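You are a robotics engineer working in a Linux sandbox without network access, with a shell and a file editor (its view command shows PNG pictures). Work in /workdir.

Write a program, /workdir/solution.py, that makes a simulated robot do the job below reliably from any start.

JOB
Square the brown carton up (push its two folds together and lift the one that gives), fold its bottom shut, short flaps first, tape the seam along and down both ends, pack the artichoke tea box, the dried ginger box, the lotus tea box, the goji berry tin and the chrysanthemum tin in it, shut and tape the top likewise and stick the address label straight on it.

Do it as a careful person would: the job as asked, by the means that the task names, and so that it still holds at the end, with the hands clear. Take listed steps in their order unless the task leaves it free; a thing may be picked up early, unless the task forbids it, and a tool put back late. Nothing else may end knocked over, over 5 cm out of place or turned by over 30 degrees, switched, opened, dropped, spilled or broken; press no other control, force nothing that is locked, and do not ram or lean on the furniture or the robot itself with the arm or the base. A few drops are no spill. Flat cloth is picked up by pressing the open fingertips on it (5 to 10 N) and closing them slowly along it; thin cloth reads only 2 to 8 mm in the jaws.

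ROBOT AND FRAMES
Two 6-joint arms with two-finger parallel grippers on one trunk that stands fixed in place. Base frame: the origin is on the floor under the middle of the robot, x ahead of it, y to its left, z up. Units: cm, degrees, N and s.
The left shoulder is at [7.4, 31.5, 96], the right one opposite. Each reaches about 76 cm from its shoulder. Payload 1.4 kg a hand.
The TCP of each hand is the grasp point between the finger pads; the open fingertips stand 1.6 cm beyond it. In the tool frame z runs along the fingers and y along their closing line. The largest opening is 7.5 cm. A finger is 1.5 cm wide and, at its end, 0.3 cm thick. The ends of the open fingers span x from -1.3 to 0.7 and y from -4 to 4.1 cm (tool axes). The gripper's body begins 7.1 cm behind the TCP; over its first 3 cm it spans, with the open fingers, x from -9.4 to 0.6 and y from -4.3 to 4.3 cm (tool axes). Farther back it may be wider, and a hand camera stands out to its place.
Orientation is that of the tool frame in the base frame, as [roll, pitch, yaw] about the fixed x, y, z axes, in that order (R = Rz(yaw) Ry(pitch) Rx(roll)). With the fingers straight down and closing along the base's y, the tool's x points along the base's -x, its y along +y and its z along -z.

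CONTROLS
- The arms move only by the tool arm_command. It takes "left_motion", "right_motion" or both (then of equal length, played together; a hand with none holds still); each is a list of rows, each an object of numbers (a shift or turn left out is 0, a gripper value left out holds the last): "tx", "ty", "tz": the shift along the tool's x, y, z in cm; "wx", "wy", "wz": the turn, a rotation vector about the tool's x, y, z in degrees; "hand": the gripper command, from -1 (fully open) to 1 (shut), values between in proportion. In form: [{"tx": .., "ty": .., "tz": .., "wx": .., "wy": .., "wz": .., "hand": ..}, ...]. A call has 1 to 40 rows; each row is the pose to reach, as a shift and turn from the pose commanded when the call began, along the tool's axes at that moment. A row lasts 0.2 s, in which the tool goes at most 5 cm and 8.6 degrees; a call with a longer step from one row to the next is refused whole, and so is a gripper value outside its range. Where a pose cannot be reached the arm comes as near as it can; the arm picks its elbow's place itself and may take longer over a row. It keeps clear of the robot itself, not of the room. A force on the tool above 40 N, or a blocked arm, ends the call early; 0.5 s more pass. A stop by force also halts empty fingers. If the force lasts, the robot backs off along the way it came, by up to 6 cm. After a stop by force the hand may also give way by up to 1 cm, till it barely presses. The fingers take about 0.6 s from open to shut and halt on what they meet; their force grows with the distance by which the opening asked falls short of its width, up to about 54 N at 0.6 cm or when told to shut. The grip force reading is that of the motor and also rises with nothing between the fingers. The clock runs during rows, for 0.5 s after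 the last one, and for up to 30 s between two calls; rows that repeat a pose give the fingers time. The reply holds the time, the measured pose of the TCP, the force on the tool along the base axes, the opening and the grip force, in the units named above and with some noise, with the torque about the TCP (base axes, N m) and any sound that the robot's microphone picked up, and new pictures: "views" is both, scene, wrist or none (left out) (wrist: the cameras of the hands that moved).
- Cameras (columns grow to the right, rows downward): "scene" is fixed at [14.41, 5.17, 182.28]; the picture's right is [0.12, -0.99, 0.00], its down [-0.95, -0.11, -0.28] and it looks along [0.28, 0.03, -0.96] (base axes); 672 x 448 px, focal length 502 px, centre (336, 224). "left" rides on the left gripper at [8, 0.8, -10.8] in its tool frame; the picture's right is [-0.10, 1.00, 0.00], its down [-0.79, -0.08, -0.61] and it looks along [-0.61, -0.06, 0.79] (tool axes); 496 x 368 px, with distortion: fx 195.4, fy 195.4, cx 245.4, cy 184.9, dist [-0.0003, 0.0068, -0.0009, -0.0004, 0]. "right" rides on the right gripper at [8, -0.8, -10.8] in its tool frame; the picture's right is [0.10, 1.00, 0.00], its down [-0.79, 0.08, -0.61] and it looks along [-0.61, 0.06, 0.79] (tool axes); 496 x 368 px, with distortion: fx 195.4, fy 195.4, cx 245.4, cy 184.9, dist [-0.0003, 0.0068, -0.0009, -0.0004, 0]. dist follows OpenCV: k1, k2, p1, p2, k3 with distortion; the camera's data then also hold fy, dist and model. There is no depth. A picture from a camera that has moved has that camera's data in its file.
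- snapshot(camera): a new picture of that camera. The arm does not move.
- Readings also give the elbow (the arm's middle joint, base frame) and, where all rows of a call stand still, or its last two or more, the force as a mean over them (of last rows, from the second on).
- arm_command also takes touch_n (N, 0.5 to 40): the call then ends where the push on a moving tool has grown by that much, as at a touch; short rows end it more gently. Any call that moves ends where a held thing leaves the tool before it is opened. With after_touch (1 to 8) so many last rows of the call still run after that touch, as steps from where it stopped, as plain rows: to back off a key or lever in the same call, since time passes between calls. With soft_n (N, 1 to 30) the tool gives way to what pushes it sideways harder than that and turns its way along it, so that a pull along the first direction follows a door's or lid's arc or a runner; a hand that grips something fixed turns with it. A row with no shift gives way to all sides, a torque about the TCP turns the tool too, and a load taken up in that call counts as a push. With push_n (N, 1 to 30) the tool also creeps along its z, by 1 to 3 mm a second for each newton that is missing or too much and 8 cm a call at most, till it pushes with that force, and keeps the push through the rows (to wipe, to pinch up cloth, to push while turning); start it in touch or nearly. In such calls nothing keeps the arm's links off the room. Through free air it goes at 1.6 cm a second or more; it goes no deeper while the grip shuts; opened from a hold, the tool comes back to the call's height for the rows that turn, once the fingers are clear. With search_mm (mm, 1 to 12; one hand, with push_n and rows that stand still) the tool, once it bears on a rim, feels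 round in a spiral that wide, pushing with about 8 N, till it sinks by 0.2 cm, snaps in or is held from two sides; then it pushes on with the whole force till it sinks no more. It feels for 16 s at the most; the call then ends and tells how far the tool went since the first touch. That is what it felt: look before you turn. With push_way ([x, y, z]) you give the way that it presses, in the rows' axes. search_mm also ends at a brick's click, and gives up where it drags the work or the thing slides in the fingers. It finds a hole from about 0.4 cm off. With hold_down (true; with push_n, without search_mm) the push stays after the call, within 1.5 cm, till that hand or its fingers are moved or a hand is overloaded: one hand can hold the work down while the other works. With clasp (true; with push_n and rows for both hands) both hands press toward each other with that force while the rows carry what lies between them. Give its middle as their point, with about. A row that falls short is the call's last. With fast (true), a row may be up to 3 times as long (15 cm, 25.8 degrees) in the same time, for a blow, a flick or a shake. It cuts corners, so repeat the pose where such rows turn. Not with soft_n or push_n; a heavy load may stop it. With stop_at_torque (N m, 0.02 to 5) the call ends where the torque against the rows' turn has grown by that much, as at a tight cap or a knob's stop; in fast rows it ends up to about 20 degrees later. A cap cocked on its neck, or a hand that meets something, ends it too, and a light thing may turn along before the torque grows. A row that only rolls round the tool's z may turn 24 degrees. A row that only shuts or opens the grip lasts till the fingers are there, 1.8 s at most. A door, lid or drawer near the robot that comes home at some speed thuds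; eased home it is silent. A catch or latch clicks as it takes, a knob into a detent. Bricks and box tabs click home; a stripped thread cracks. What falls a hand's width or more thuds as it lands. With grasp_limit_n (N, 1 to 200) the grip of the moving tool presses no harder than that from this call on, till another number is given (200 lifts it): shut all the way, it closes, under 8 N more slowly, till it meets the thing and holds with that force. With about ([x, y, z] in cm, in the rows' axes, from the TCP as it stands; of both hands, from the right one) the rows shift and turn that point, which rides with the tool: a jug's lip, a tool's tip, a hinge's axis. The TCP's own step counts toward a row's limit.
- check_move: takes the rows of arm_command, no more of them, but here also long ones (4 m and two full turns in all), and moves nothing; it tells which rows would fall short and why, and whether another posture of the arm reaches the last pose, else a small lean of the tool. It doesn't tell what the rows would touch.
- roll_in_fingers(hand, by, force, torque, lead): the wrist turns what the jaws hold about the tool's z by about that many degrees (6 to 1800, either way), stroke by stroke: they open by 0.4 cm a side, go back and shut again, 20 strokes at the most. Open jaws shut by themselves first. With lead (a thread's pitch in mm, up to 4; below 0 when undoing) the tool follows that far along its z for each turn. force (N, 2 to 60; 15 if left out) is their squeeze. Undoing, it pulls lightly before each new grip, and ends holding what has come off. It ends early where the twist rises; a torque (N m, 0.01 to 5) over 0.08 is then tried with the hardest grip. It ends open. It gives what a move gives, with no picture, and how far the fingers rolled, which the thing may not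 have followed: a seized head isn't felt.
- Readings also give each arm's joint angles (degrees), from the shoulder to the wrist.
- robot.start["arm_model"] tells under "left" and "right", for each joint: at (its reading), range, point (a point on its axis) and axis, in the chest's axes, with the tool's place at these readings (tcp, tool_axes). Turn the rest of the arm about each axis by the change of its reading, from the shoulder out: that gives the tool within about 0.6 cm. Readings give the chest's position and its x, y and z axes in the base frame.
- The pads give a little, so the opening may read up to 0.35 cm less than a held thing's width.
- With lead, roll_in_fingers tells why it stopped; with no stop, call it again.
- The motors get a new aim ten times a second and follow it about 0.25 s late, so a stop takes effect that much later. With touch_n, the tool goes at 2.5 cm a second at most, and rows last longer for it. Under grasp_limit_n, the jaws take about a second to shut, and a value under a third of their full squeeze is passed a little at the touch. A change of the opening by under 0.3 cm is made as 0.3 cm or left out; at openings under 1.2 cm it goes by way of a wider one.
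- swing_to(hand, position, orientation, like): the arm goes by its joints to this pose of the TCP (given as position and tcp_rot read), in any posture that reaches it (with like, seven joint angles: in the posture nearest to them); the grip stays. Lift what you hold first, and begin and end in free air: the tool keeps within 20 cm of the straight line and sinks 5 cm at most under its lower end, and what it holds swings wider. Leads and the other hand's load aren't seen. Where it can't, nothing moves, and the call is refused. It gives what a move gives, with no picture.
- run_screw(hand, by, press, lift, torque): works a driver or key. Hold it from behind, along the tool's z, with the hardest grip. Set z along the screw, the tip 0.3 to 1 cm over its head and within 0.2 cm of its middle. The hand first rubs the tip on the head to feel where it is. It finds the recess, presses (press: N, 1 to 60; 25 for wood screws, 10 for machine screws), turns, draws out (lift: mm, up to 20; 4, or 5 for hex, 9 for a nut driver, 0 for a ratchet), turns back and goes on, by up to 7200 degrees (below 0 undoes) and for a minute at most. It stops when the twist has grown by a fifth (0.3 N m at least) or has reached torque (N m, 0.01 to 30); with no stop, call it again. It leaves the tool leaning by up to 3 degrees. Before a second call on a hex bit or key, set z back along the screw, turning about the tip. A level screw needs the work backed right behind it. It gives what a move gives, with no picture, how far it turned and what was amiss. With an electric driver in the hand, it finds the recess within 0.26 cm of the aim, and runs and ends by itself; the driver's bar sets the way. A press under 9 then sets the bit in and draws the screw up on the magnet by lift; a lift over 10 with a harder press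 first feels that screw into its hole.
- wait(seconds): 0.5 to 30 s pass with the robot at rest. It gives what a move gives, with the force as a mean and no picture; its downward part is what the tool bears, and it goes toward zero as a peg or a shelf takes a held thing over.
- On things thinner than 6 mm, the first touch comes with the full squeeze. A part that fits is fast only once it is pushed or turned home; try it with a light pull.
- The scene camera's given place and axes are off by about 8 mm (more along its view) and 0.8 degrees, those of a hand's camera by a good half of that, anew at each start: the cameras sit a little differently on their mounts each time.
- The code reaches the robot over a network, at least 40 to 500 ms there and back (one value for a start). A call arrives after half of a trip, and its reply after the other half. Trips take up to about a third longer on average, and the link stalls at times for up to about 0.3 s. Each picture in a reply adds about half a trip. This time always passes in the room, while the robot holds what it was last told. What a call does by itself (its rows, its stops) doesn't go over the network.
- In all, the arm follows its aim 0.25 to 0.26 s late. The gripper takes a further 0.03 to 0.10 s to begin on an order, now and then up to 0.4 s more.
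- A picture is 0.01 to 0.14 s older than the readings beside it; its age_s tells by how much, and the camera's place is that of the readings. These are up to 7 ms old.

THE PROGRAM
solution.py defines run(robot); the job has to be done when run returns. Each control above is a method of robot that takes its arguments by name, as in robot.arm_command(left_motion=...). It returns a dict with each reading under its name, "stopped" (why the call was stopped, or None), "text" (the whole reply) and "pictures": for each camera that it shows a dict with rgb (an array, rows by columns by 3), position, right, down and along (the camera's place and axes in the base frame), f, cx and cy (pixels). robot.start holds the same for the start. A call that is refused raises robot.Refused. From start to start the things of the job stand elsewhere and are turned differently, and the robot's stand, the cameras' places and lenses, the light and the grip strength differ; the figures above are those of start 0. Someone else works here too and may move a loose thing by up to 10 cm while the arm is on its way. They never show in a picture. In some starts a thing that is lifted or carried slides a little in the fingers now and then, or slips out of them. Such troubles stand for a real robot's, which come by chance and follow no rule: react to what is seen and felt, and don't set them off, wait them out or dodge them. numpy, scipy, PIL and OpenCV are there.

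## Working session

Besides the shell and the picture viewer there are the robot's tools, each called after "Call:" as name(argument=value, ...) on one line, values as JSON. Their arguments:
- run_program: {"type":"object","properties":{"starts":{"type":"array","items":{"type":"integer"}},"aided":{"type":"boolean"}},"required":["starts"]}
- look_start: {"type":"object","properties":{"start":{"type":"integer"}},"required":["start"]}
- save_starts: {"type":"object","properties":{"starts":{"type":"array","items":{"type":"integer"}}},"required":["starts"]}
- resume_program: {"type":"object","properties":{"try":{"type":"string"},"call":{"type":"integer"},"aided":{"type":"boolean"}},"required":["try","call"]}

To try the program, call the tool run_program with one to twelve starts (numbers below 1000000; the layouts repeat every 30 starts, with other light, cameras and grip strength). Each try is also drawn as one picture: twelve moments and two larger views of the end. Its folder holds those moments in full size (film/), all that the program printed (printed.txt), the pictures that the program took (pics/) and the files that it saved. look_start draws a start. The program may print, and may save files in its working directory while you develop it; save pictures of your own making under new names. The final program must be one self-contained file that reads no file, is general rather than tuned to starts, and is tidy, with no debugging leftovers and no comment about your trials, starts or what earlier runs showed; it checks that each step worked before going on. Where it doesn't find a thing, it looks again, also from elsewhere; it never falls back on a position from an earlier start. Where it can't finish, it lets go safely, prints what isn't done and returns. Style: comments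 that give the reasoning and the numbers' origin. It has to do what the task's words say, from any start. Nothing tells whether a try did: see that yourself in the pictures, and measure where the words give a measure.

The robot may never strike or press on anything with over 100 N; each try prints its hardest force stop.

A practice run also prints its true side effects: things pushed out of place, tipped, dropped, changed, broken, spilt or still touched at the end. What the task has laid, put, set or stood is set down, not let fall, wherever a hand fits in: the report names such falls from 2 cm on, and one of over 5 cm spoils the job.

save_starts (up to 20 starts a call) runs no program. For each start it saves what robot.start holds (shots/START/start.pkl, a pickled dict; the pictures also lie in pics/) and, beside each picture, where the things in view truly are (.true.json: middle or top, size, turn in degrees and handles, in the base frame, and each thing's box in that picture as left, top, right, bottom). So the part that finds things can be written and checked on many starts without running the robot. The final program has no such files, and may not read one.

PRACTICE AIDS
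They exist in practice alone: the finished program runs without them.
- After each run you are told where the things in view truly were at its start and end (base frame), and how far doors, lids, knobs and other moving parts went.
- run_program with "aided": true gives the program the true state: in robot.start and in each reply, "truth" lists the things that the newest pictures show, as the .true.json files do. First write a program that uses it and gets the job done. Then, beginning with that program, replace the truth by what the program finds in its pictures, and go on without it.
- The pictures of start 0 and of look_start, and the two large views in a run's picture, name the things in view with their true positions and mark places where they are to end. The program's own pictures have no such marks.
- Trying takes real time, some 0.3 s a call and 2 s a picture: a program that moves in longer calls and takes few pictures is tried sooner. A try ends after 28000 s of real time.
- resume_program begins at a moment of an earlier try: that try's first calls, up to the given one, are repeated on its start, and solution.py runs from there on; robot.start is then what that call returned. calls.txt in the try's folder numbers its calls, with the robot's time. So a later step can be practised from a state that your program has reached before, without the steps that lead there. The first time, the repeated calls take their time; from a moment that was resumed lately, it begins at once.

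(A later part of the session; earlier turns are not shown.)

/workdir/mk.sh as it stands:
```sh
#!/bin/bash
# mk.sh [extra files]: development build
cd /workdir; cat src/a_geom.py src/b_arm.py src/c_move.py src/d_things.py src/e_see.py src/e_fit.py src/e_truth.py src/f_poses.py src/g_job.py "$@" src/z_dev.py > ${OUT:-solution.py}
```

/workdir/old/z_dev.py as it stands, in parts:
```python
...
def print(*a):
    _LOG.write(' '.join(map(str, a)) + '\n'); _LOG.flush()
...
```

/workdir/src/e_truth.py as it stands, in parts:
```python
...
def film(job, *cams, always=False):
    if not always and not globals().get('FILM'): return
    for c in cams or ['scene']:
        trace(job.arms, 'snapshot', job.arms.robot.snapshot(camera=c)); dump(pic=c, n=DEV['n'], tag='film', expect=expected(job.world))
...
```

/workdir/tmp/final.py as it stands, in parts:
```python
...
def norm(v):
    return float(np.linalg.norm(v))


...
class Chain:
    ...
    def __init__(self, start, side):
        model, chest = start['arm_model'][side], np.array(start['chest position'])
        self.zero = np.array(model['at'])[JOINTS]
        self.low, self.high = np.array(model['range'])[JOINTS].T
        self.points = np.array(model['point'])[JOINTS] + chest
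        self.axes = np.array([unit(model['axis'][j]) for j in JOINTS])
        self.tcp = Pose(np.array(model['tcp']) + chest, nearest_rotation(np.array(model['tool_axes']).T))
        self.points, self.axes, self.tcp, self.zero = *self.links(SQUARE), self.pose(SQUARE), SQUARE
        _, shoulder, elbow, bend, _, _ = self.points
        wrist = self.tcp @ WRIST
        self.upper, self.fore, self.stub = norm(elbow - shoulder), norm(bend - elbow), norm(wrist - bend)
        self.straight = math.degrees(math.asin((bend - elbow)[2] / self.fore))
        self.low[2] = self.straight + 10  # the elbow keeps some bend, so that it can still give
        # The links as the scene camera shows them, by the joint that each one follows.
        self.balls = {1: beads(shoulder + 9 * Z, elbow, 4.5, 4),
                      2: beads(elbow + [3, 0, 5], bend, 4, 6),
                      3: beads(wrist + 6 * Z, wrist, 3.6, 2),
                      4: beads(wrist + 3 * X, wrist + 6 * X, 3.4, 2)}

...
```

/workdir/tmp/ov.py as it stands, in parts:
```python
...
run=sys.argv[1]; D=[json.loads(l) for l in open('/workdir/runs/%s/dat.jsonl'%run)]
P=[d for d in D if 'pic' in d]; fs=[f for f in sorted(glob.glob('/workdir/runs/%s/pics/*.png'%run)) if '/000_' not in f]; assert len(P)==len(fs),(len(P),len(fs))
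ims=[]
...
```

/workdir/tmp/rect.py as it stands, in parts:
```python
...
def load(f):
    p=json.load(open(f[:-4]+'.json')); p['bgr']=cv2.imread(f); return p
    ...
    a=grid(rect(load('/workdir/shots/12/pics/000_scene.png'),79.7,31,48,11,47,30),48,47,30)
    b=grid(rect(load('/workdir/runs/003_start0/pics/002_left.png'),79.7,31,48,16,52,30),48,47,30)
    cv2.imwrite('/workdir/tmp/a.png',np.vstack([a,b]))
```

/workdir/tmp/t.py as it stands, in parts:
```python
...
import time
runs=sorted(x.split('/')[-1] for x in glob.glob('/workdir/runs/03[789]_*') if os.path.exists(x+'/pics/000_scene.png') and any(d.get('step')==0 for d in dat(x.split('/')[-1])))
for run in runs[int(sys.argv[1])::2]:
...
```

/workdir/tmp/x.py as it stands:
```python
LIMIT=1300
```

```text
truly, parts that move: brown carton right bottom flap turns from 90 (shut) to 0 (open) degrees: -0 at the start, -0 to 139 on the way, 89.7 at the end; brown carton back bottom flap turns from 90 (shut) to 0 (open) degrees: 0 at the start, -20.8 to 90.3 on the way, 90 at the end; brown carton left bottom flap turns from 90 (shut) to 0 (open) degrees: 0 at the start, 0 to 140.2 on the way, 89.7 at the end; brown carton left wall turns from 90 (shut) to 0 (open) degrees: 2 at the start, 2 to 119.2 on the way, 92.4 at the end; brown carton back wall turns from 90 (shut) to 0 (open) degrees: 178 at the start, 45 to 178 on the way, 87.6 at the end; brown carton back top flap turns from 90 (shut) to 0 (open) degrees: 0 at the start, -1.4 to 90.3 on the way, 90.2 at the end; brown carton front bottom flap turns from 90 (shut) to 0 (open) degrees: 0 at the start, -1.8 to 90.3 on the way, 90 at the end; brown carton right wall turns from 90 (shut) to 0 (open) degrees: 2 at the start, 2 to 135 on the way, 92.4 at the end
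The carton is packed, taped and labelled.

start 443: the program ran to its end; ended at 809 s after 457 calls; force stops 0; side effects: none; picture: runs/061_start443/film.png
truly, at the start (base frame, cm): brown carton middle [41.0, -0.1, 74.2], turned -75.0 degrees; artichoke tea box middle [60.0, 30.3, 76.8], turned -90.0 degrees; brown carton inside top [36.7, -1.3, 81.8], turned -75.0 degrees; dried ginger box middle [52.6, 30.4, 76.8], turned -90.0 degrees; lotus tea box middle [45.2, 30.4, 76.8], turned -90.0 degrees; goji berry tin middle [57.8, 19.6, 76.8], turned -90.0 degrees; chrysanthemum tin middle [47.8, 19.6, 76.8], turned -90.0 degrees; address label middle [51.3, -31.3, 81.5], turned -85.0 degrees; brown carton right bottom flap middle [37.6, -20.2, 74.4], turned to -0.0 degrees (shut 90.0, open 0.0); label feeder middle [53.9, -31.1, 77.7], turned -85.0 degrees; brown carton back bottom flap middle [36.3, -16.9, 75.1], turned to 0.0 degrees (shut 90.0, open 0.0); red tape gun middle [34.3, 29.0, 76.9], turned -90.0 degrees; brown carton back wall middle [44.9, -14.6, 75.1], turned to 178.0 degrees (shut 90.0, open 0.0); water cooler cool paddle middle [59.4, 59.5, 80.1], turned to -0.0 degrees (shut 0.0, open 22.0); brown carton back top flap middle [53.5, -12.2, 75.1], turned to 0.0 degrees (shut 90.0, open 0.0); brown carton front bottom flap middle [32.4, -2.4, 74.2], turned to 0.0 degrees (shut 90.0, open 0.0)
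truly, at the end (base frame, cm): brown carton middle [47.0, -0.5, 79.2], turned -118.0 degrees; address label middle [43.1, 1.9, 84.5], turned -30.0 degrees; red tape gun middle [34.3, 29.0, 76.9], turned -89.0 degrees; brown carton left top flap middle [43.8, 10.0, 83.9], turned to 90.0 degrees (shut 90.0, open 0.0); label feeder middle [53.9, -31.1, 77.7], turned -85.0 degrees; brown carton back top flap middle [37.2, 5.5, 84.3], turned to 90.2 degrees (shut 90.0, open 0.0); brown carton back wall middle [33.8, 7.3, 79.2], turned to 87.6 degrees (shut 90.0, open 0.0); brown carton right wall middle [35.1, -6.4, 79.2], turned to 92.4 degrees (shut 90.0, open 0.0); brown carton left wall middle [45.7, 13.2, 79.2], turned to 92.4 degrees (shut 90.0, open 0.0); brown carton right top flap middle [37.1, -3.2, 83.9], turned to 90.0 degrees (shut 90.0, open 0.0); herb order board middle [52.9, 25.7, 74.4], turned -91.0 degrees; brown carton front top flap middle [43.7, 1.3, 84.3], turned to 90.3 degrees (shut 90.0, open 0.0)
truly, parts that move: brown carton right bottom flap turns from 90 (shut) to 0 (open) degrees: -0 at the start, -0.3 to 134.4 on the way, 89.7 at the end; brown carton back bottom flap turns from 90 (shut) to 0 (open) degrees: 0 at the start, -19.7 to 90.3 on the way, 90.2 at the end; brown carton back wall turns from 90 (shut) to 0 (open) degrees: 178 at the start, 45 to 178 on the way, 87.6 at the end; water cooler cool paddle turns from 0 (shut) to 22 (open) degrees: -0 at the start, -0 to -0 on the way, -0 at the end; brown carton back top flap turns from 90 (shut) to 0 (open) degrees: 0 at the start, -0.2 to 90.3 on the way, 90.2 at the end; brown carton front bottom flap turns from 90 (shut) to 0 (open) degrees: 0 at the start, 0 to 90.3 on the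 way, 90 at the end; brown carton left wall turns from 90 (shut) to 0 (open) degrees: 2 at the start, 2 to 117.6 on the way, 92.4 at the end; brown carton left top flap turns from 90 (shut) to 0 (open) degrees: 0 at the start, -3.1 to 125.5 on the way, 90 at the end
The carton is packed, taped and labelled.

start 447: the program ran to its end; ended at 765 s after 464 calls; force stops 0; side effects: none; picture: runs/061_start447/film.png
truly, at the start (base frame, cm): artichoke tea box middle [65.0, 31.5, 76.8], turned -90.0 degrees; brown carton inside top [42.3, 1.0, 81.8], turned -90.0 degrees; dried ginger box middle [57.6, 31.5, 76.8], turned -90.0 degrees; lotus tea box middle [50.2, 31.5, 76.8], turned -90.0 degrees; goji berry tin middle [62.8, 20.7, 76.8], turned -90.0 degrees; chrysanthemum tin middle [52.8, 20.7, 76.8], turned -90.0 degrees; address label middle [57.7, -31.5, 81.5], turned -90.0 degrees; red tape gun middle [39.3, 29.0, 76.9], turned -90.0 degrees; brown carton front bottom flap middle [37.9, 1.0, 74.2], turned to 0.0 degrees (shut 90.0, open 0.0); brown carton left bottom flap middle [38.3, 4.5, 74.8], turned to 0.0 degrees (shut 90.0, open 0.0); brown carton back bottom flap middle [37.9, -14.0, 75.1], turned to 0.0 degrees (shut 90.0, open 0.0); brown carton left wall middle [46.8, 4.5, 74.8], turned to 2.0 degrees (shut 90.0, open 0.0); brown carton back wall middle [46.8, -14.0, 75.1], turned to 178.0 degrees (shut 90.0, open 0.0); herb order board middle [57.8, 26.5, 74.4], turned -90.0 degrees; brown carton left top flap middle [55.3, 4.5, 74.8], turned to 0.0 degrees (shut 90.0, open 0.0); brown carton front top flap middle [55.7, 1.0, 74.2], turned to 0.0 degrees (shut 90.0, open 0.0)
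truly, at the end (base frame, cm): brown carton middle [48.7, -3.3, 79.2], turned -125.0 degrees; address label middle [44.9, -0.7, 84.5], turned -35.0 degrees; red tape gun middle [39.4, 29.8, 76.9], turned -88.0 degrees; brown carton right wall middle [36.0, -8.0, 79.2], turned to 90.2 degrees (shut 90.0, open 0.0); brown carton right top flap middle [38.3, -4.9, 83.9], turned to 90.0 degrees (shut 90.0, open 0.0); brown carton back wall middle [36.2, 5.6, 79.2], turned to 89.8 degrees (shut 90.0, open 0.0); brown carton back top flap middle [39.3, 3.4, 84.3], turned to 90.2 degrees (shut 90.0, open 0.0); brown carton left top flap middle [46.7, 7.2, 83.9], turned to 90.0 degrees (shut 90.0, open 0.0); label feeder middle [60.3, -31.5, 77.7], turned -90.0 degrees; brown carton left wall middle [48.9, 10.3, 79.2], turned to 90.2 degrees (shut 90.0, open 0.0); brown carton front top flap middle [45.6, -1.1, 84.3], turned to 90.3 degrees (shut 90.0, open 0.0); herb order board middle [57.8, 26.5, 74.4], turned -90.0 degrees
truly, parts that move: brown carton front bottom flap turns from 90 (shut) to 0 (open) degrees: 0 at the start, -0.6 to 90.3 on the way, 90 at the end; brown carton left bottom flap turns from 90 (shut) to 0 (open) degrees: 0 at the start, 0 to 124.6 on the way, 89.7 at the end; brown carton back bottom flap turns from 90 (shut) to 0 (open) degrees: 0 at the start, -21.8 to 90.3 on the way, 90 at the end; brown carton left wall turns from 90 (shut) to 0 (open) degrees: 2 at the start, 2 to 115.3 on the way, 90.2 at the end; brown carton back wall turns from 90 (shut) to 0 (open) degrees: 178 at the start, 45 to 178 on the way, 89.8 at the end; brown carton left top flap turns from 90 (shut) to 0 (open) degrees: 0 at the start, -3.1 to 126.8 on the way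, 90 at the end; brown carton front top flap turns from 90 (shut) to 0 (open) degrees: 0 at the start, -16.9 to 90.3 on the way, 90.3 at the end; brown carton back top flap turns from 90 (shut) to 0 (open) degrees: 0 at the start, -1.3 to 90.3 on the way, 90.2 at the end
The carton is packed, taped and labelled.
```

```bash
cd /workdir; ls runs/061_start420 runs/061_start420/film; python3 -c "
from PIL import Image
print(Image.open('runs/061_start420/film.png').size)"; for d in runs/061_*; do echo $d $(wc -l < $d/printed.txt) $(grep -ci "stopped\|leant\|thud" $d/calls.txt); done; head -5 runs/061_start420/calls.txt
```

```text
runs/061_start420:
calls.txt
film
film.png
pics
printed.txt
solution.py

runs/061_start420/film:
00_0s.png
01_68s.png
02_194s.png
03_331s.png
04_399s.png
05_476s.png
06_553s.png
07_626s.png
08_664s.png
09_723s.png
10_751s.png
11_806s.png
(1280, 1000)
runs/061_start420 1 0
runs/061_start423 1 0
runs/061_start424 1 0
runs/061_start426 1 0
runs/061_start429 1 0
runs/061_start431 1 0
runs/061_start433 1 0
runs/061_start436 1 0
runs/061_start438 1 0
runs/061_start440 1 0
runs/061_start443 1 0
runs/061_start447 1 0
1 3.1 s arm_command
2 3.3 s snapshot
3 3.6 s snapshot
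4 3.9 s snapshot
5 12.1 s arm_command
```

View /workdir/runs/061_start420/film.png

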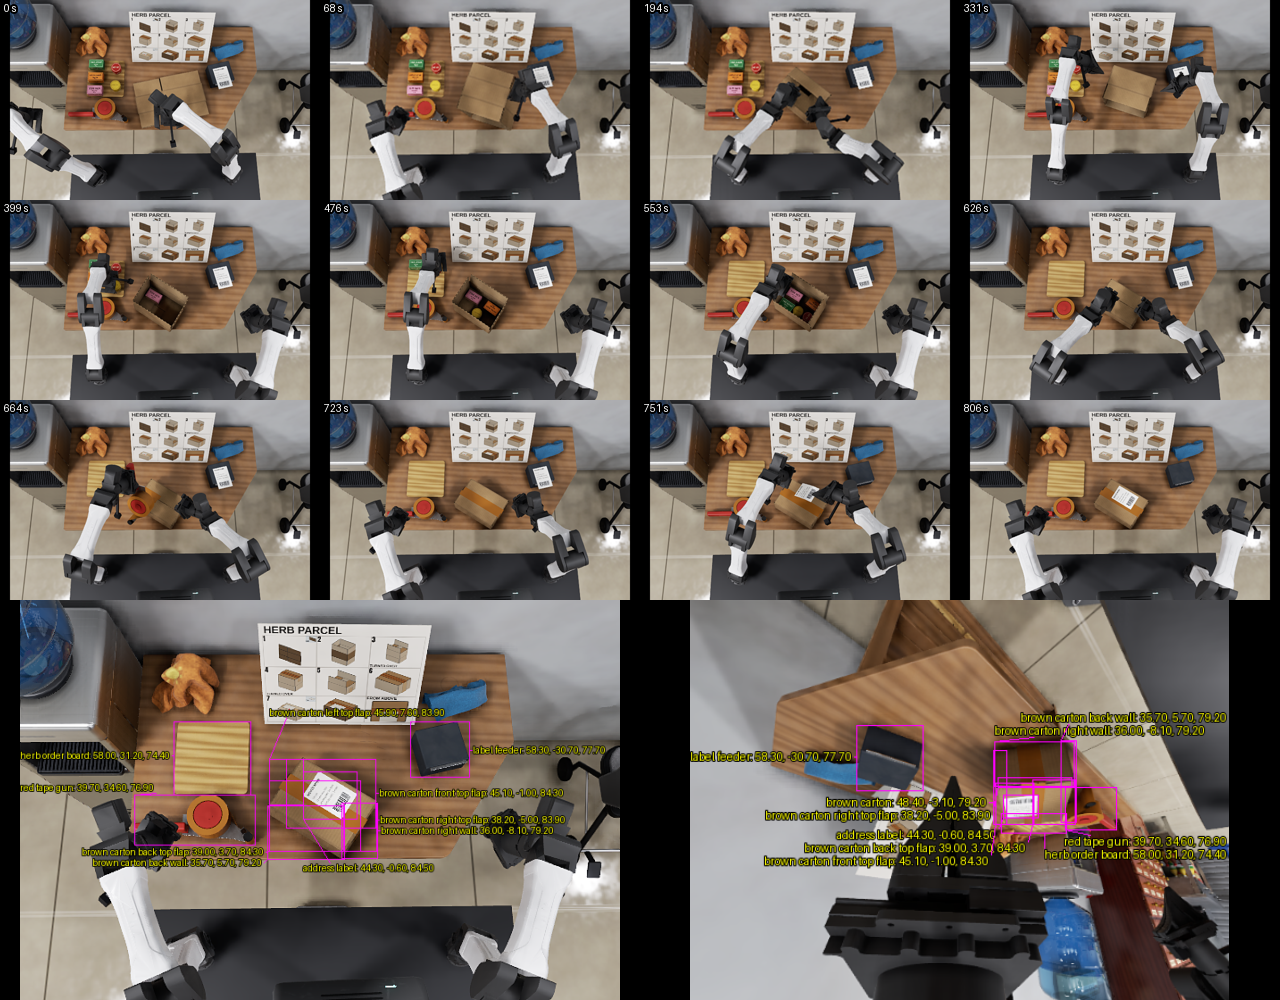

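```bash
cd /workdir; cat > tmp/audit.py <<'P'
"""audit.py RUN -> tmp/au0.png, tmp/au1.png: bottom tape (right end, left end), packed, top tape (right, left), end"""
import sys,glob,json,cv2,numpy as np
def cam(f):
    c=json.load(open(f[:-4]+'.json')); return c.get('camera',c)
def crop(f,p,cm,size=190,flip=False):
    c=cam(f); d=np.array(p)-c['position']; z=d@c['along']; u=c['cx']+c['f']*(d@c['right'])/z; v=c['cy']+c['f']*(d@c['down'])/z
    s=size/(cm*c['f']/z)*(-1 if flip else 1)
    return cv2.warpAffine(cv2.imread(f),np.array([[s,0,size/2-s*u],[0,s,size/2-s*v]]),(size,size),flags=cv2.INTER_CUBIC)
rows=[]
for d in sorted(glob.glob('/workdir/runs/%s_*'%sys.argv[1])):
    F=[f for f in sorted(glob.glob(d+'/pics/*.png')) if not f.split('/')[-1].startswith('000_')]
    T=[F[i:i+3] for i in range(len(F)-2) if [f.split('_')[-1] for f in F[i:i+3]]==['scene.png','left.png','right.png']]
    def rest(f):
        p=np.array(cam(f)['position']); return np.linalg.norm([p[0]-R[0],abs(p[1])-R[1],p[2]-R[2]])<4
    R=np.array(cam(T[0][1])['position'])
    pairs=[(a,b) for a,b in zip(T,T[1:]) if F.index(b[0])-F.index(a[0])==3 and rest(a[1]) and not rest(a[2]) and rest(b[2]) and not rest(b[1]) and cam(b[1])['position'][2]<112 and a[0]>F[12]]
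    two=[i for i in range(len(F)-2) if [f.split('_')[-1] for f in F[i:i+3]]==['scene.png','left.png','scene.png']]
    def orange(f):
        h=cv2.cvtColor(crop(f,(44,0,86),24),cv2.COLOR_BGR2HSV); return ((h[...,1]>165)&(h[...,0]>8)&(h[...,0]<24)&(h[...,2]>110)).mean()
    pairs=[p for p in pairs if max(orange(p[0][0]),orange(p[1][0]))>0.04]
    mid=F[len(F)*55//100]; bot=[p for p in pairs if p[0][0]<mid]; top=[p for p in pairs if p[0][0]>=mid]
    tiles=[]
    packed=[i for i in two if np.linalg.norm(np.array(cam(F[i+1])['position'])[:2]-(43,0))<22 and cam(F[i+1])['position'][2]>98 and (not top or F[i]<top[0][0][0])]
    for P,z in ((bot,89),(top,82)):
        if P: tiles+=[crop(P[-1][0][2],(40,-8,z),30,flip=True),crop(P[-1][1][1],(49,9,z),30,flip=True)]
        else: tiles+=[np.zeros((190,190,3),np.uint8)]*2
        if z==89: tiles.append(crop(F[packed[-1]+1],(43,0,77),34,flip=True) if packed else np.zeros((190,190,3),np.uint8))
    tiles.append(crop(T[-1][0],(43,0,84),36)); tiles.append(cv2.resize(cv2.imread(sorted(glob.glob(d+'/film/*.png'))[-1]),(285,190),interpolation=cv2.INTER_AREA))
    r=np.hstack(tiles); cv2.putText(r,'%s (%d,%d)'%(d.split('start')[-1],len(bot),len(top)),(3,16),0,.55,(0,255,255),2); rows.append(r)
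for k in range(0,len(rows),6): cv2.imwrite('/workdir/tmp/au%d.png'%(k//6),np.vstack(rows[k:k+6]))
P
python3 tmp/audit.py 061
```

```text
(no output)
```

View /workdir/tmp/au0.png

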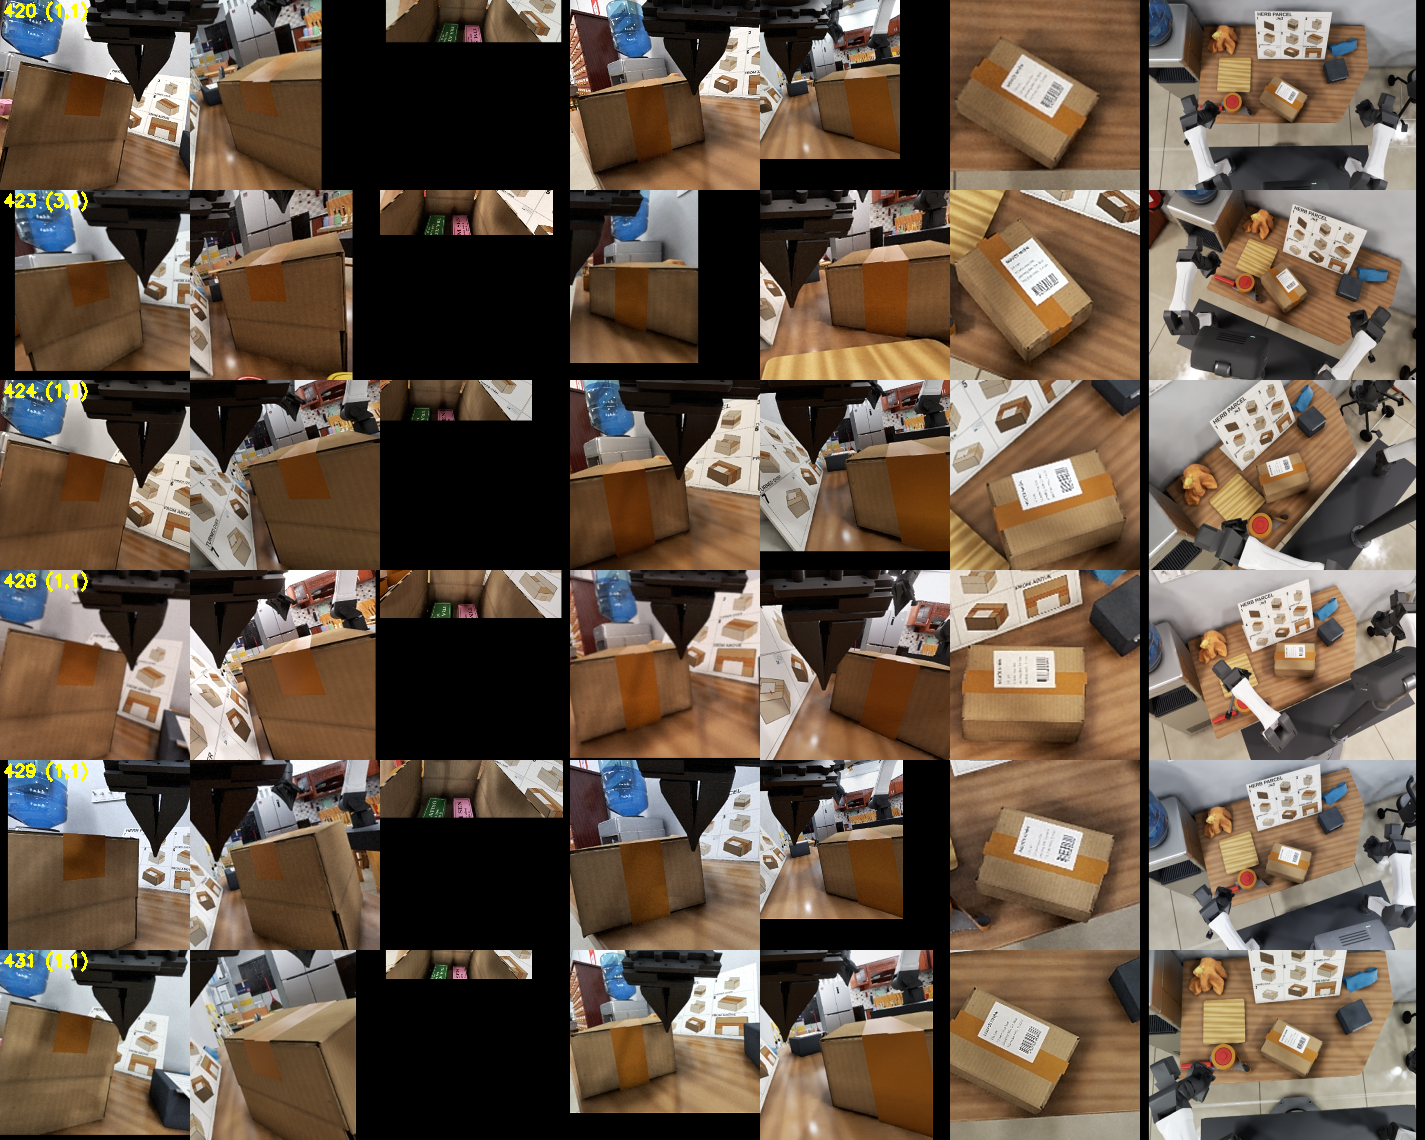

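```bash
cd /workdir; python3 - <<'P'
s=open('tmp/audit.py').read()
s=s.replace("if z==89: tiles.append(crop(F[packed[-1]+1],(43,0,77),34,flip=True) if packed else np.zeros((190,190,3),np.uint8))",
"""if z==89 and packed:
            C=[crop(f,(43,0,80),32) for f in F[packed[-1]:packed[-1]+12] if f.endswith('scene.png')]
            def bright(c):
                h=cv2.cvtColor(c[45:145,45:145],cv2.COLOR_BGR2HSV); return ((h[...,1]>70)&(h[...,2]>40)&((h[...,0]>24)&(h[...,0]<90)|(h[...,0]>150))).sum()
            tiles.append((255*(max(C,key=bright)/255.)**.6).astype(np.uint8))
        elif z==89: tiles.append(np.zeros((190,190,3),np.uint8))""")
s=s.replace("    r=np.hstack(tiles);","    if len(bot)>1 or len(top)>1: print(d,[[p[0][0].split('/')[-1][:3],p[1][0].split('/')[-1][:3]] for p in bot+top])\n    r=np.hstack(tiles);")
open('tmp/audit.py','w').write(s)
P
python3 tmp/audit.py 061
```

```text
/workdir/runs/061_start423 [['250', '254'], ['263', '267'], ['303', '307'], ['544', '548']]
```

View /workdir/tmp/au1.png

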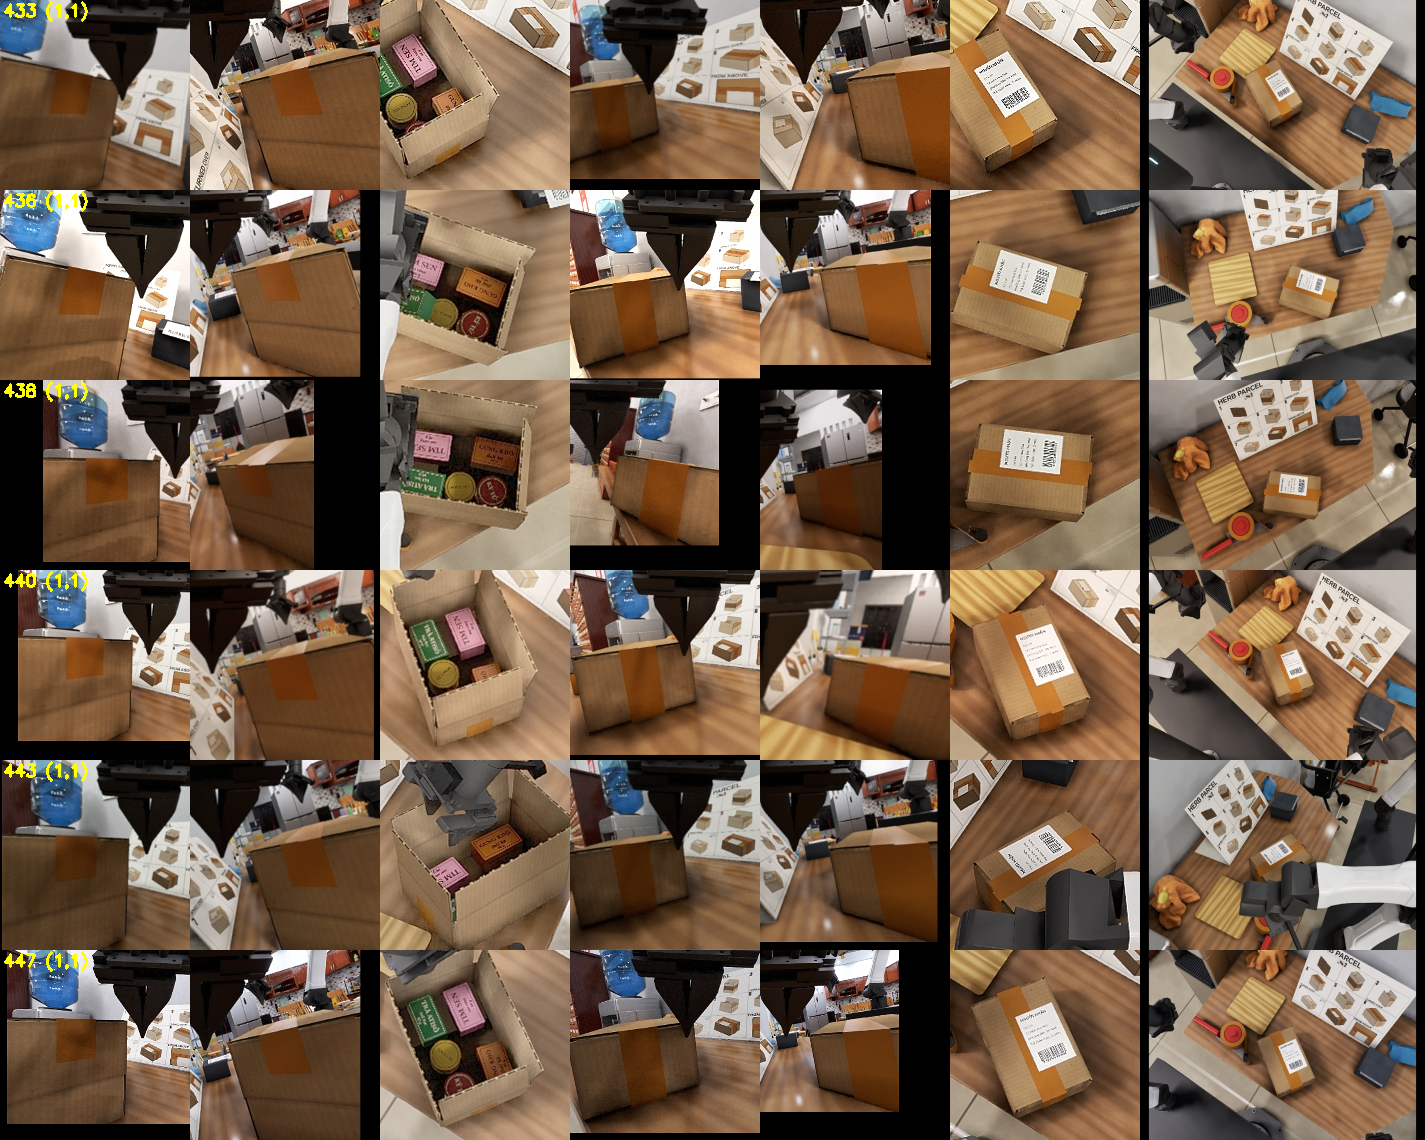

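```bash
cd /workdir; cp solution.py old/final_061.py
python3 - <<'P'
import cv2,glob,numpy as np
d='/workdir/runs/061_start423/pics/'
print(' '.join(f.split('/')[-1][:5] for f in sorted(glob.glob(d+'*.png')) if '195'<f.split('/')[-1]<'310'))
def g(n):
    im=cv2.imread(glob.glob(d+'%03d_*.png'%n)[0]); 
    if im.shape[0]==368: im=im[::-1,::-1]
    else: im=im[120:400,130:510]
    im=cv2.resize(im,(400,297)); cv2.putText(im,str(n),(3,16),0,.6,(0,255,255),2); return im
cv2.imwrite('/workdir/tmp/a.png',np.hstack([g(n) for n in (252,255,254)]))
P
sed -n '225,256p' runs/061_start423/calls.txt | tr '\n' ';' | sed 's/arm_command/A/g; s/snapshot/S/g'
```

```text
195_r 200_s 201_l 202_r 205_s 206_l 207_r 209_s 210_l 212_s 213_l 218_s 219_l 220_r 225_s 226_l 227_r 229_s 230_l 231_r 247_s 248_l 250_s 251_l 252_r 254_s 255_l 256_r 259_s 260_l 261_r 263_s 264_l 265_r 267_s 268_l 269_r 274_s 275_l 277_s 278_l 283_s 284_l 285_r 300_s 301_l 303_s 304_l 305_r 307_s 308_l 309_r
225 398.1 s S;226 403.9 s A;227 404.2 s S;228 404.5 s S;229 404.9 s S;230 411.0 s A;231 412.0 s A;232 412.2 s S;233 412.6 s S;234 412.9 s S;235 416.5 s A;236 416.7 s S;237 417.1 s S;238 417.4 s S;239 423.3 s A;240 423.6 s S;241 423.9 s S;242 424.2 s S;243 429.2 s A;244 438.1 s A;245 441.2 s A;246 445.8 s A;247 446.0 s S;248 446.4 s S;249 449.9 s A;250 450.1 s S;251 450.4 s S;252 452.7 s A;253 454.0 s A;254 455.9 s A;255 460.0 s A;256 460.3 s S;
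```

View /workdir/tmp/a.png

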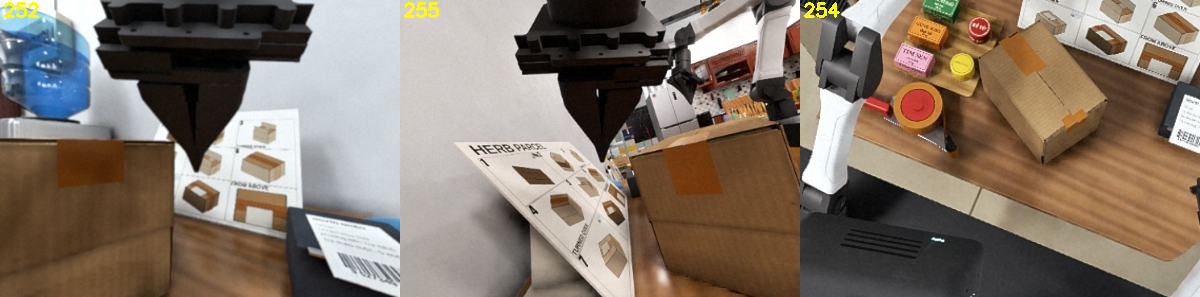

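```bash
cd /workdir; ./mk.sh tmp/x.py; python3 -c "import ast;ast.parse(open('solution.py').read())"
```

```text
(no output)
```

Call:
run_program(starts=[189,104,78,423,451,452,455,457,458,460,462,464], aided=true)

```text
start 189: the program ran to its end; ended at 809 s after 490 calls; force stops 0; side effects: none; picture: runs/062_start189/film.png
truly, at the start (base frame, cm): brown carton middle [42.3, -1.0, 74.2], turned -78.0 degrees; artichoke tea box middle [65.0, 31.5, 76.8], turned -90.0 degrees; brown carton inside top [38.0, -1.9, 81.8], turned -78.0 degrees; dried ginger box middle [57.6, 31.5, 76.8], turned -90.0 degrees; lotus tea box middle [50.2, 31.5, 76.8], turned -90.0 degrees; goji berry tin middle [62.8, 20.7, 76.8], turned -90.0 degrees; chrysanthemum tin middle [52.8, 20.7, 76.8], turned -90.0 degrees; address label middle [55.1, -32.7, 81.5], turned -81.0 degrees; red tape gun middle [39.3, 29.0, 76.9], turned -90.0 degrees; brown carton left bottom flap middle [33.3, 0.7, 74.8], turned to 0.0 degrees (shut 90.0, open 0.0); brown carton left wall middle [41.6, 2.5, 74.8], turned to 2.0 degrees (shut 90.0, open 0.0); brown carton right bottom flap middle [37.8, -20.8, 74.4], turned to -0.0 degrees (shut 90.0, open 0.0); herb order board middle [57.8, 26.5, 74.4], turned -90.0 degrees; brown carton left top flap middle [49.9, 4.2, 74.8], turned to 0.0 degrees (shut 90.0, open 0.0); brown carton front bottom flap middle [33.6, -2.8, 74.2], turned to 0.0 degrees (shut 90.0, open 0.0); brown carton back bottom flap middle [36.7, -17.5, 75.1], turned to 0.0 degrees (shut 90.0, open 0.0)
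truly, at the end (base frame, cm): brown carton middle [48.3, -5.5, 79.2], turned -124.0 degrees; address label middle [44.5, -2.8, 84.5], turned -34.0 degrees; red tape gun middle [39.6, 29.6, 76.9], turned -90.0 degrees; brown carton right wall middle [35.9, -10.3, 79.2], turned to 92.4 degrees (shut 90.0, open 0.0); brown carton right top flap middle [38.1, -7.3, 83.9], turned to 90.0 degrees (shut 90.0, open 0.0); label feeder middle [57.6, -32.3, 77.7], turned -81.0 degrees; brown carton left top flap middle [46.0, 5.2, 83.9], turned to 90.0 degrees (shut 90.0, open 0.0); brown carton back wall middle [35.9, 3.5, 79.2], turned to 87.6 degrees (shut 90.0, open 0.0); brown carton back top flap middle [39.1, 1.4, 84.3], turned to 90.2 degrees (shut 90.0, open 0.0); brown carton front top flap middle [45.1, -3.4, 84.3], turned to 90.3 degrees (shut 90.0, open 0.0); brown carton left wall middle [48.3, 8.3, 79.2], turned to 92.4 degrees (shut 90.0, open 0.0); herb order board middle [57.8, 26.5, 74.4], turned -90.0 degrees
truly, parts that move: brown carton left bottom flap turns from 90 (shut) to 0 (open) degrees: 0 at the start, 0 to 126.1 on the way, 89.7 at the end; brown carton left wall turns from 90 (shut) to 0 (open) degrees: 2 at the start, 2 to 105.1 on the way, 92.4 at the end; brown carton right bottom flap turns from 90 (shut) to 0 (open) degrees: -0 at the start, -0 to 135.2 on the way, 89.7 at the end; brown carton left top flap turns from 90 (shut) to 0 (open) degrees: 0 at the start, -3.3 to 124.8 on the way, 90 at the end; brown carton front bottom flap turns from 90 (shut) to 0 (open) degrees: 0 at the start, 0 to 90.3 on the way, 90 at the end; brown carton back bottom flap turns from 90 (shut) to 0 (open) degrees: 0 at the start, -21.1 to 90.3 on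 the way, 90 at the end; brown carton back wall turns from 90 (shut) to 0 (open) degrees: 178 at the start, 45 to 178 on the way, 87.6 at the end; brown carton back top flap turns from 90 (shut) to 0 (open) degrees: 0 at the start, -1.2 to 90.3 on the way, 90.2 at the end

start 104: the program ran to its end; ended at 1000 s after 474 calls; force stops 0; side effects: none; picture: runs/062_start104/film.png
truly, at the start (base frame, cm): brown carton middle [41.4, 4.5, 74.2], turned -88.0 degrees; artichoke tea box middle [65.0, 36.5, 76.8], turned -90.0 degrees; brown carton inside top [36.9, 4.4, 81.8], turned -88.0 degrees; dried ginger box middle [57.6, 36.5, 76.8], turned -90.0 degrees; lotus tea box middle [50.2, 36.5, 76.8], turned -90.0 degrees; goji berry tin middle [62.8, 25.7, 76.8], turned -90.0 degrees; chrysanthemum tin middle [52.8, 25.7, 76.8], turned -90.0 degrees; address label middle [55.2, -31.3, 81.5], turned -78.0 degrees; red tape gun middle [39.3, 34.0, 76.9], turned -90.0 degrees; brown carton back bottom flap middle [33.1, -10.8, 75.1], turned to 0.0 degrees (shut 90.0, open 0.0); brown carton front bottom flap middle [32.5, 4.2, 74.2], turned to 0.0 degrees (shut 90.0, open 0.0); brown carton left bottom flap middle [32.8, 7.7, 74.8], turned to 0.0 degrees (shut 90.0, open 0.0); brown carton back wall middle [42.0, -10.4, 75.1], turned to 178.0 degrees (shut 90.0, open 0.0); brown carton left wall middle [41.3, 8.0, 74.8], turned to 2.0 degrees (shut 90.0, open 0.0); herb order board middle [57.8, 31.5, 74.4], turned -90.0 degrees; brown carton back top flap middle [50.8, -10.1, 75.1], turned to 0.0 degrees (shut 90.0, open 0.0)
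truly, at the end (base frame, cm): brown carton middle [50.3, 1.9, 79.2], turned -122.0 degrees; address label middle [46.4, 4.5, 84.5], turned -31.0 degrees; red tape gun middle [39.3, 33.9, 76.9], turned -88.0 degrees; brown carton back top flap middle [40.5, 7.9, 84.3], turned to 89.9 degrees (shut 90.0, open 0.0); brown carton back wall middle [37.3, 10.0, 79.2], turned to 90.3 degrees (shut 90.0, open 0.0); brown carton left top flap middle [47.7, 12.2, 83.9], turned to 89.8 degrees (shut 90.0, open 0.0); label feeder middle [57.8, -30.7, 77.7], turned -78.0 degrees; brown carton left wall middle [49.7, 15.4, 79.2], turned to 89.7 degrees (shut 90.0, open 0.0); brown carton right wall middle [37.9, -3.6, 79.2], turned to 89.7 degrees (shut 90.0, open 0.0); brown carton right top flap middle [39.9, -0.3, 83.9], turned to 89.8 degrees (shut 90.0, open 0.0); herb order board middle [57.8, 31.5, 74.4], turned -90.0 degrees; brown carton front top flap middle [47.1, 3.9, 84.3], turned to 90.1 degrees (shut 90.0, open 0.0)
truly, parts that move: brown carton back bottom flap turns from 90 (shut) to 0 (open) degrees: 0 at the start, -20.9 to 90.3 on the way, 90 at the end; brown carton front bottom flap turns from 90 (shut) to 0 (open) degrees: 0 at the start, -0.3 to 90.3 on the way, 90 at the end; brown carton left bottom flap turns from 90 (shut) to 0 (open) degrees: 0 at the start, -0.2 to 126.9 on the way, 89.7 at the end; brown carton back wall turns from 90 (shut) to 0 (open) degrees: 178 at the start, 45 to 178 on the way, 90.3 at the end; brown carton left wall turns from 90 (shut) to 0 (open) degrees: 2 at the start, 2 to 135 on the way, 89.7 at the end; brown carton back top flap turns from 90 (shut) to 0 (open) degrees: 0 at the start, -0.8 to 90.3 on the way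, 89.9 at the end; brown carton right bottom flap turns from 90 (shut) to 0 (open) degrees: -0 at the start, -0.9 to 131.1 on the way, 89.7 at the end; brown carton right wall turns from 90 (shut) to 0 (open) degrees: 2 at the start, 2 to 135 on the way, 89.7 at the end

start 78: the program ran to its end; ended at 1121 s after 545 calls; force stops 0; side effects: hp goji was dropped, not set down; goji berry tin was let fall 7 cm into its place; picture: runs/062_start78/film.png
truly, at the start (base frame, cm): brown carton middle [48.4, -0.9, 74.2], turned -85.0 degrees; artichoke tea box middle [70.0, 31.5, 76.8], turned -90.0 degrees; brown carton inside top [44.0, -1.3, 81.8], turned -85.0 degrees; dried ginger box middle [62.6, 31.5, 76.8], turned -90.0 degrees; lotus tea box middle [55.2, 31.5, 76.8], turned -90.0 degrees; goji berry tin middle [67.8, 20.7, 76.8], turned -90.0 degrees; chrysanthemum tin middle [57.8, 20.7, 76.8], turned -90.0 degrees; address label middle [56.6, -35.2, 81.5], turned -116.0 degrees; brown carton front bottom flap middle [39.6, -1.7, 74.2], turned to 0.0 degrees (shut 90.0, open 0.0); brown carton left bottom flap middle [39.7, 1.8, 74.8], turned to 0.0 degrees (shut 90.0, open 0.0); brown carton back bottom flap middle [40.9, -16.6, 75.1], turned to 0.0 degrees (shut 90.0, open 0.0); brown carton left wall middle [48.1, 2.6, 74.8], turned to 2.0 degrees (shut 90.0, open 0.0); brown carton back wall middle [49.8, -15.9, 75.1], turned to 178.0 degrees (shut 90.0, open 0.0); red tape gun middle [44.3, 29.0, 76.9], turned -90.0 degrees; brown carton left top flap middle [56.6, 3.3, 74.8], turned to 0.0 degrees (shut 90.0, open 0.0); brown carton front top flap middle [57.3, -0.2, 74.2], turned to 0.0 degrees (shut 90.0, open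 0.0)
truly, at the end (base frame, cm): brown carton middle [52.1, -3.6, 79.2], turned -128.0 degrees; address label middle [48.8, -0.3, 84.5], turned -38.0 degrees; red tape gun middle [44.4, 29.2, 76.9], turned -90.0 degrees; brown carton right wall middle [39.3, -7.5, 79.2], turned to 92.0 degrees (shut 90.0, open 0.0); brown carton right top flap middle [41.8, -4.6, 83.9], turned to 90.0 degrees (shut 90.0, open 0.0); brown carton back wall middle [40.3, 6.2, 79.2], turned to 88.0 degrees (shut 90.0, open 0.0); label feeder middle [58.9, -36.3, 77.7], turned -116.0 degrees; brown carton back top flap middle [43.3, 3.9, 84.3], turned to 90.2 degrees (shut 90.0, open 0.0); brown carton left top flap middle [50.6, 7.2, 83.9], turned to 90.0 degrees (shut 90.0, open 0.0); brown carton left wall middle [53.1, 10.1, 79.2], turned to 92.0 degrees (shut 90.0, open 0.0); brown carton front top flap middle [49.1, -1.3, 84.3], turned to 90.3 degrees (shut 90.0, open 0.0)
truly, parts that move: brown carton front bottom flap turns from 90 (shut) to 0 (open) degrees: 0 at the start, -0.4 to 90.3 on the way, 90 at the end; brown carton left bottom flap turns from 90 (shut) to 0 (open) degrees: 0 at the start, 0 to 128.6 on the way, 89.7 at the end; brown carton back bottom flap turns from 90 (shut) to 0 (open) degrees: 0 at the start, -21.2 to 90.3 on the way, 90 at the end; brown carton left wall turns from 90 (shut) to 0 (open) degrees: 2 at the start, 2 to 97.4 on the way, 92 at the end; brown carton back wall turns from 90 (shut) to 0 (open) degrees: 178 at the start, 45 to 178 on the way, 88 at the end; brown carton left top flap turns from 90 (shut) to 0 (open) degrees: 0 at the start, -0.4 to 128.8 on the way, 90 at the end; brown carton front top flap turns from 90 (shut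) to 0 (open) degrees: 0 at the start, -16.1 to 90.3 on the way, 90.3 at the end; brown carton right bottom flap turns from 90 (shut) to 0 (open) degrees: -0 at the start, -0 to 128.3 on the way, 89.7 at the end

start 423: the program ran to its end; ended at 809 s after 443 calls; force stops 0; side effects: none; picture: runs/062_start423/film.png
truly, at the start (base frame, cm): brown carton middle [41.8, 1.0, 74.2], turned -90.0 degrees; artichoke tea box middle [60.0, 31.5, 76.8], turned -90.0 degrees; brown carton inside top [37.3, 1.0, 81.8], turned -90.0 degrees; dried ginger box middle [52.6, 31.5, 76.8], turned -90.0 degrees; lotus tea box middle [45.2, 31.5, 76.8], turned -90.0 degrees; goji berry tin middle [57.8, 20.7, 76.8], turned -90.0 degrees; chrysanthemum tin middle [47.8, 20.7, 76.8], turned -90.0 degrees; address label middle [52.7, -31.5, 81.5], turned -90.0 degrees; brown carton right bottom flap middle [33.3, -17.5, 74.4], turned to -0.0 degrees (shut 90.0, open 0.0); label feeder middle [55.3, -31.5, 77.7], turned -90.0 degrees; brown carton back bottom flap middle [32.9, -14.0, 75.1], turned to 0.0 degrees (shut 90.0, open 0.0); red tape gun middle [34.3, 29.0, 76.9], turned -90.0 degrees; brown carton back wall middle [41.8, -14.0, 75.1], turned to 178.0 degrees (shut 90.0, open 0.0); brown carton back top flap middle [50.7, -14.0, 75.1], turned to 0.0 degrees (shut 90.0, open 0.0); water cooler cool paddle middle [59.3, 59.5, 80.1], turned to -0.0 degrees (shut 0.0, open 22.0)
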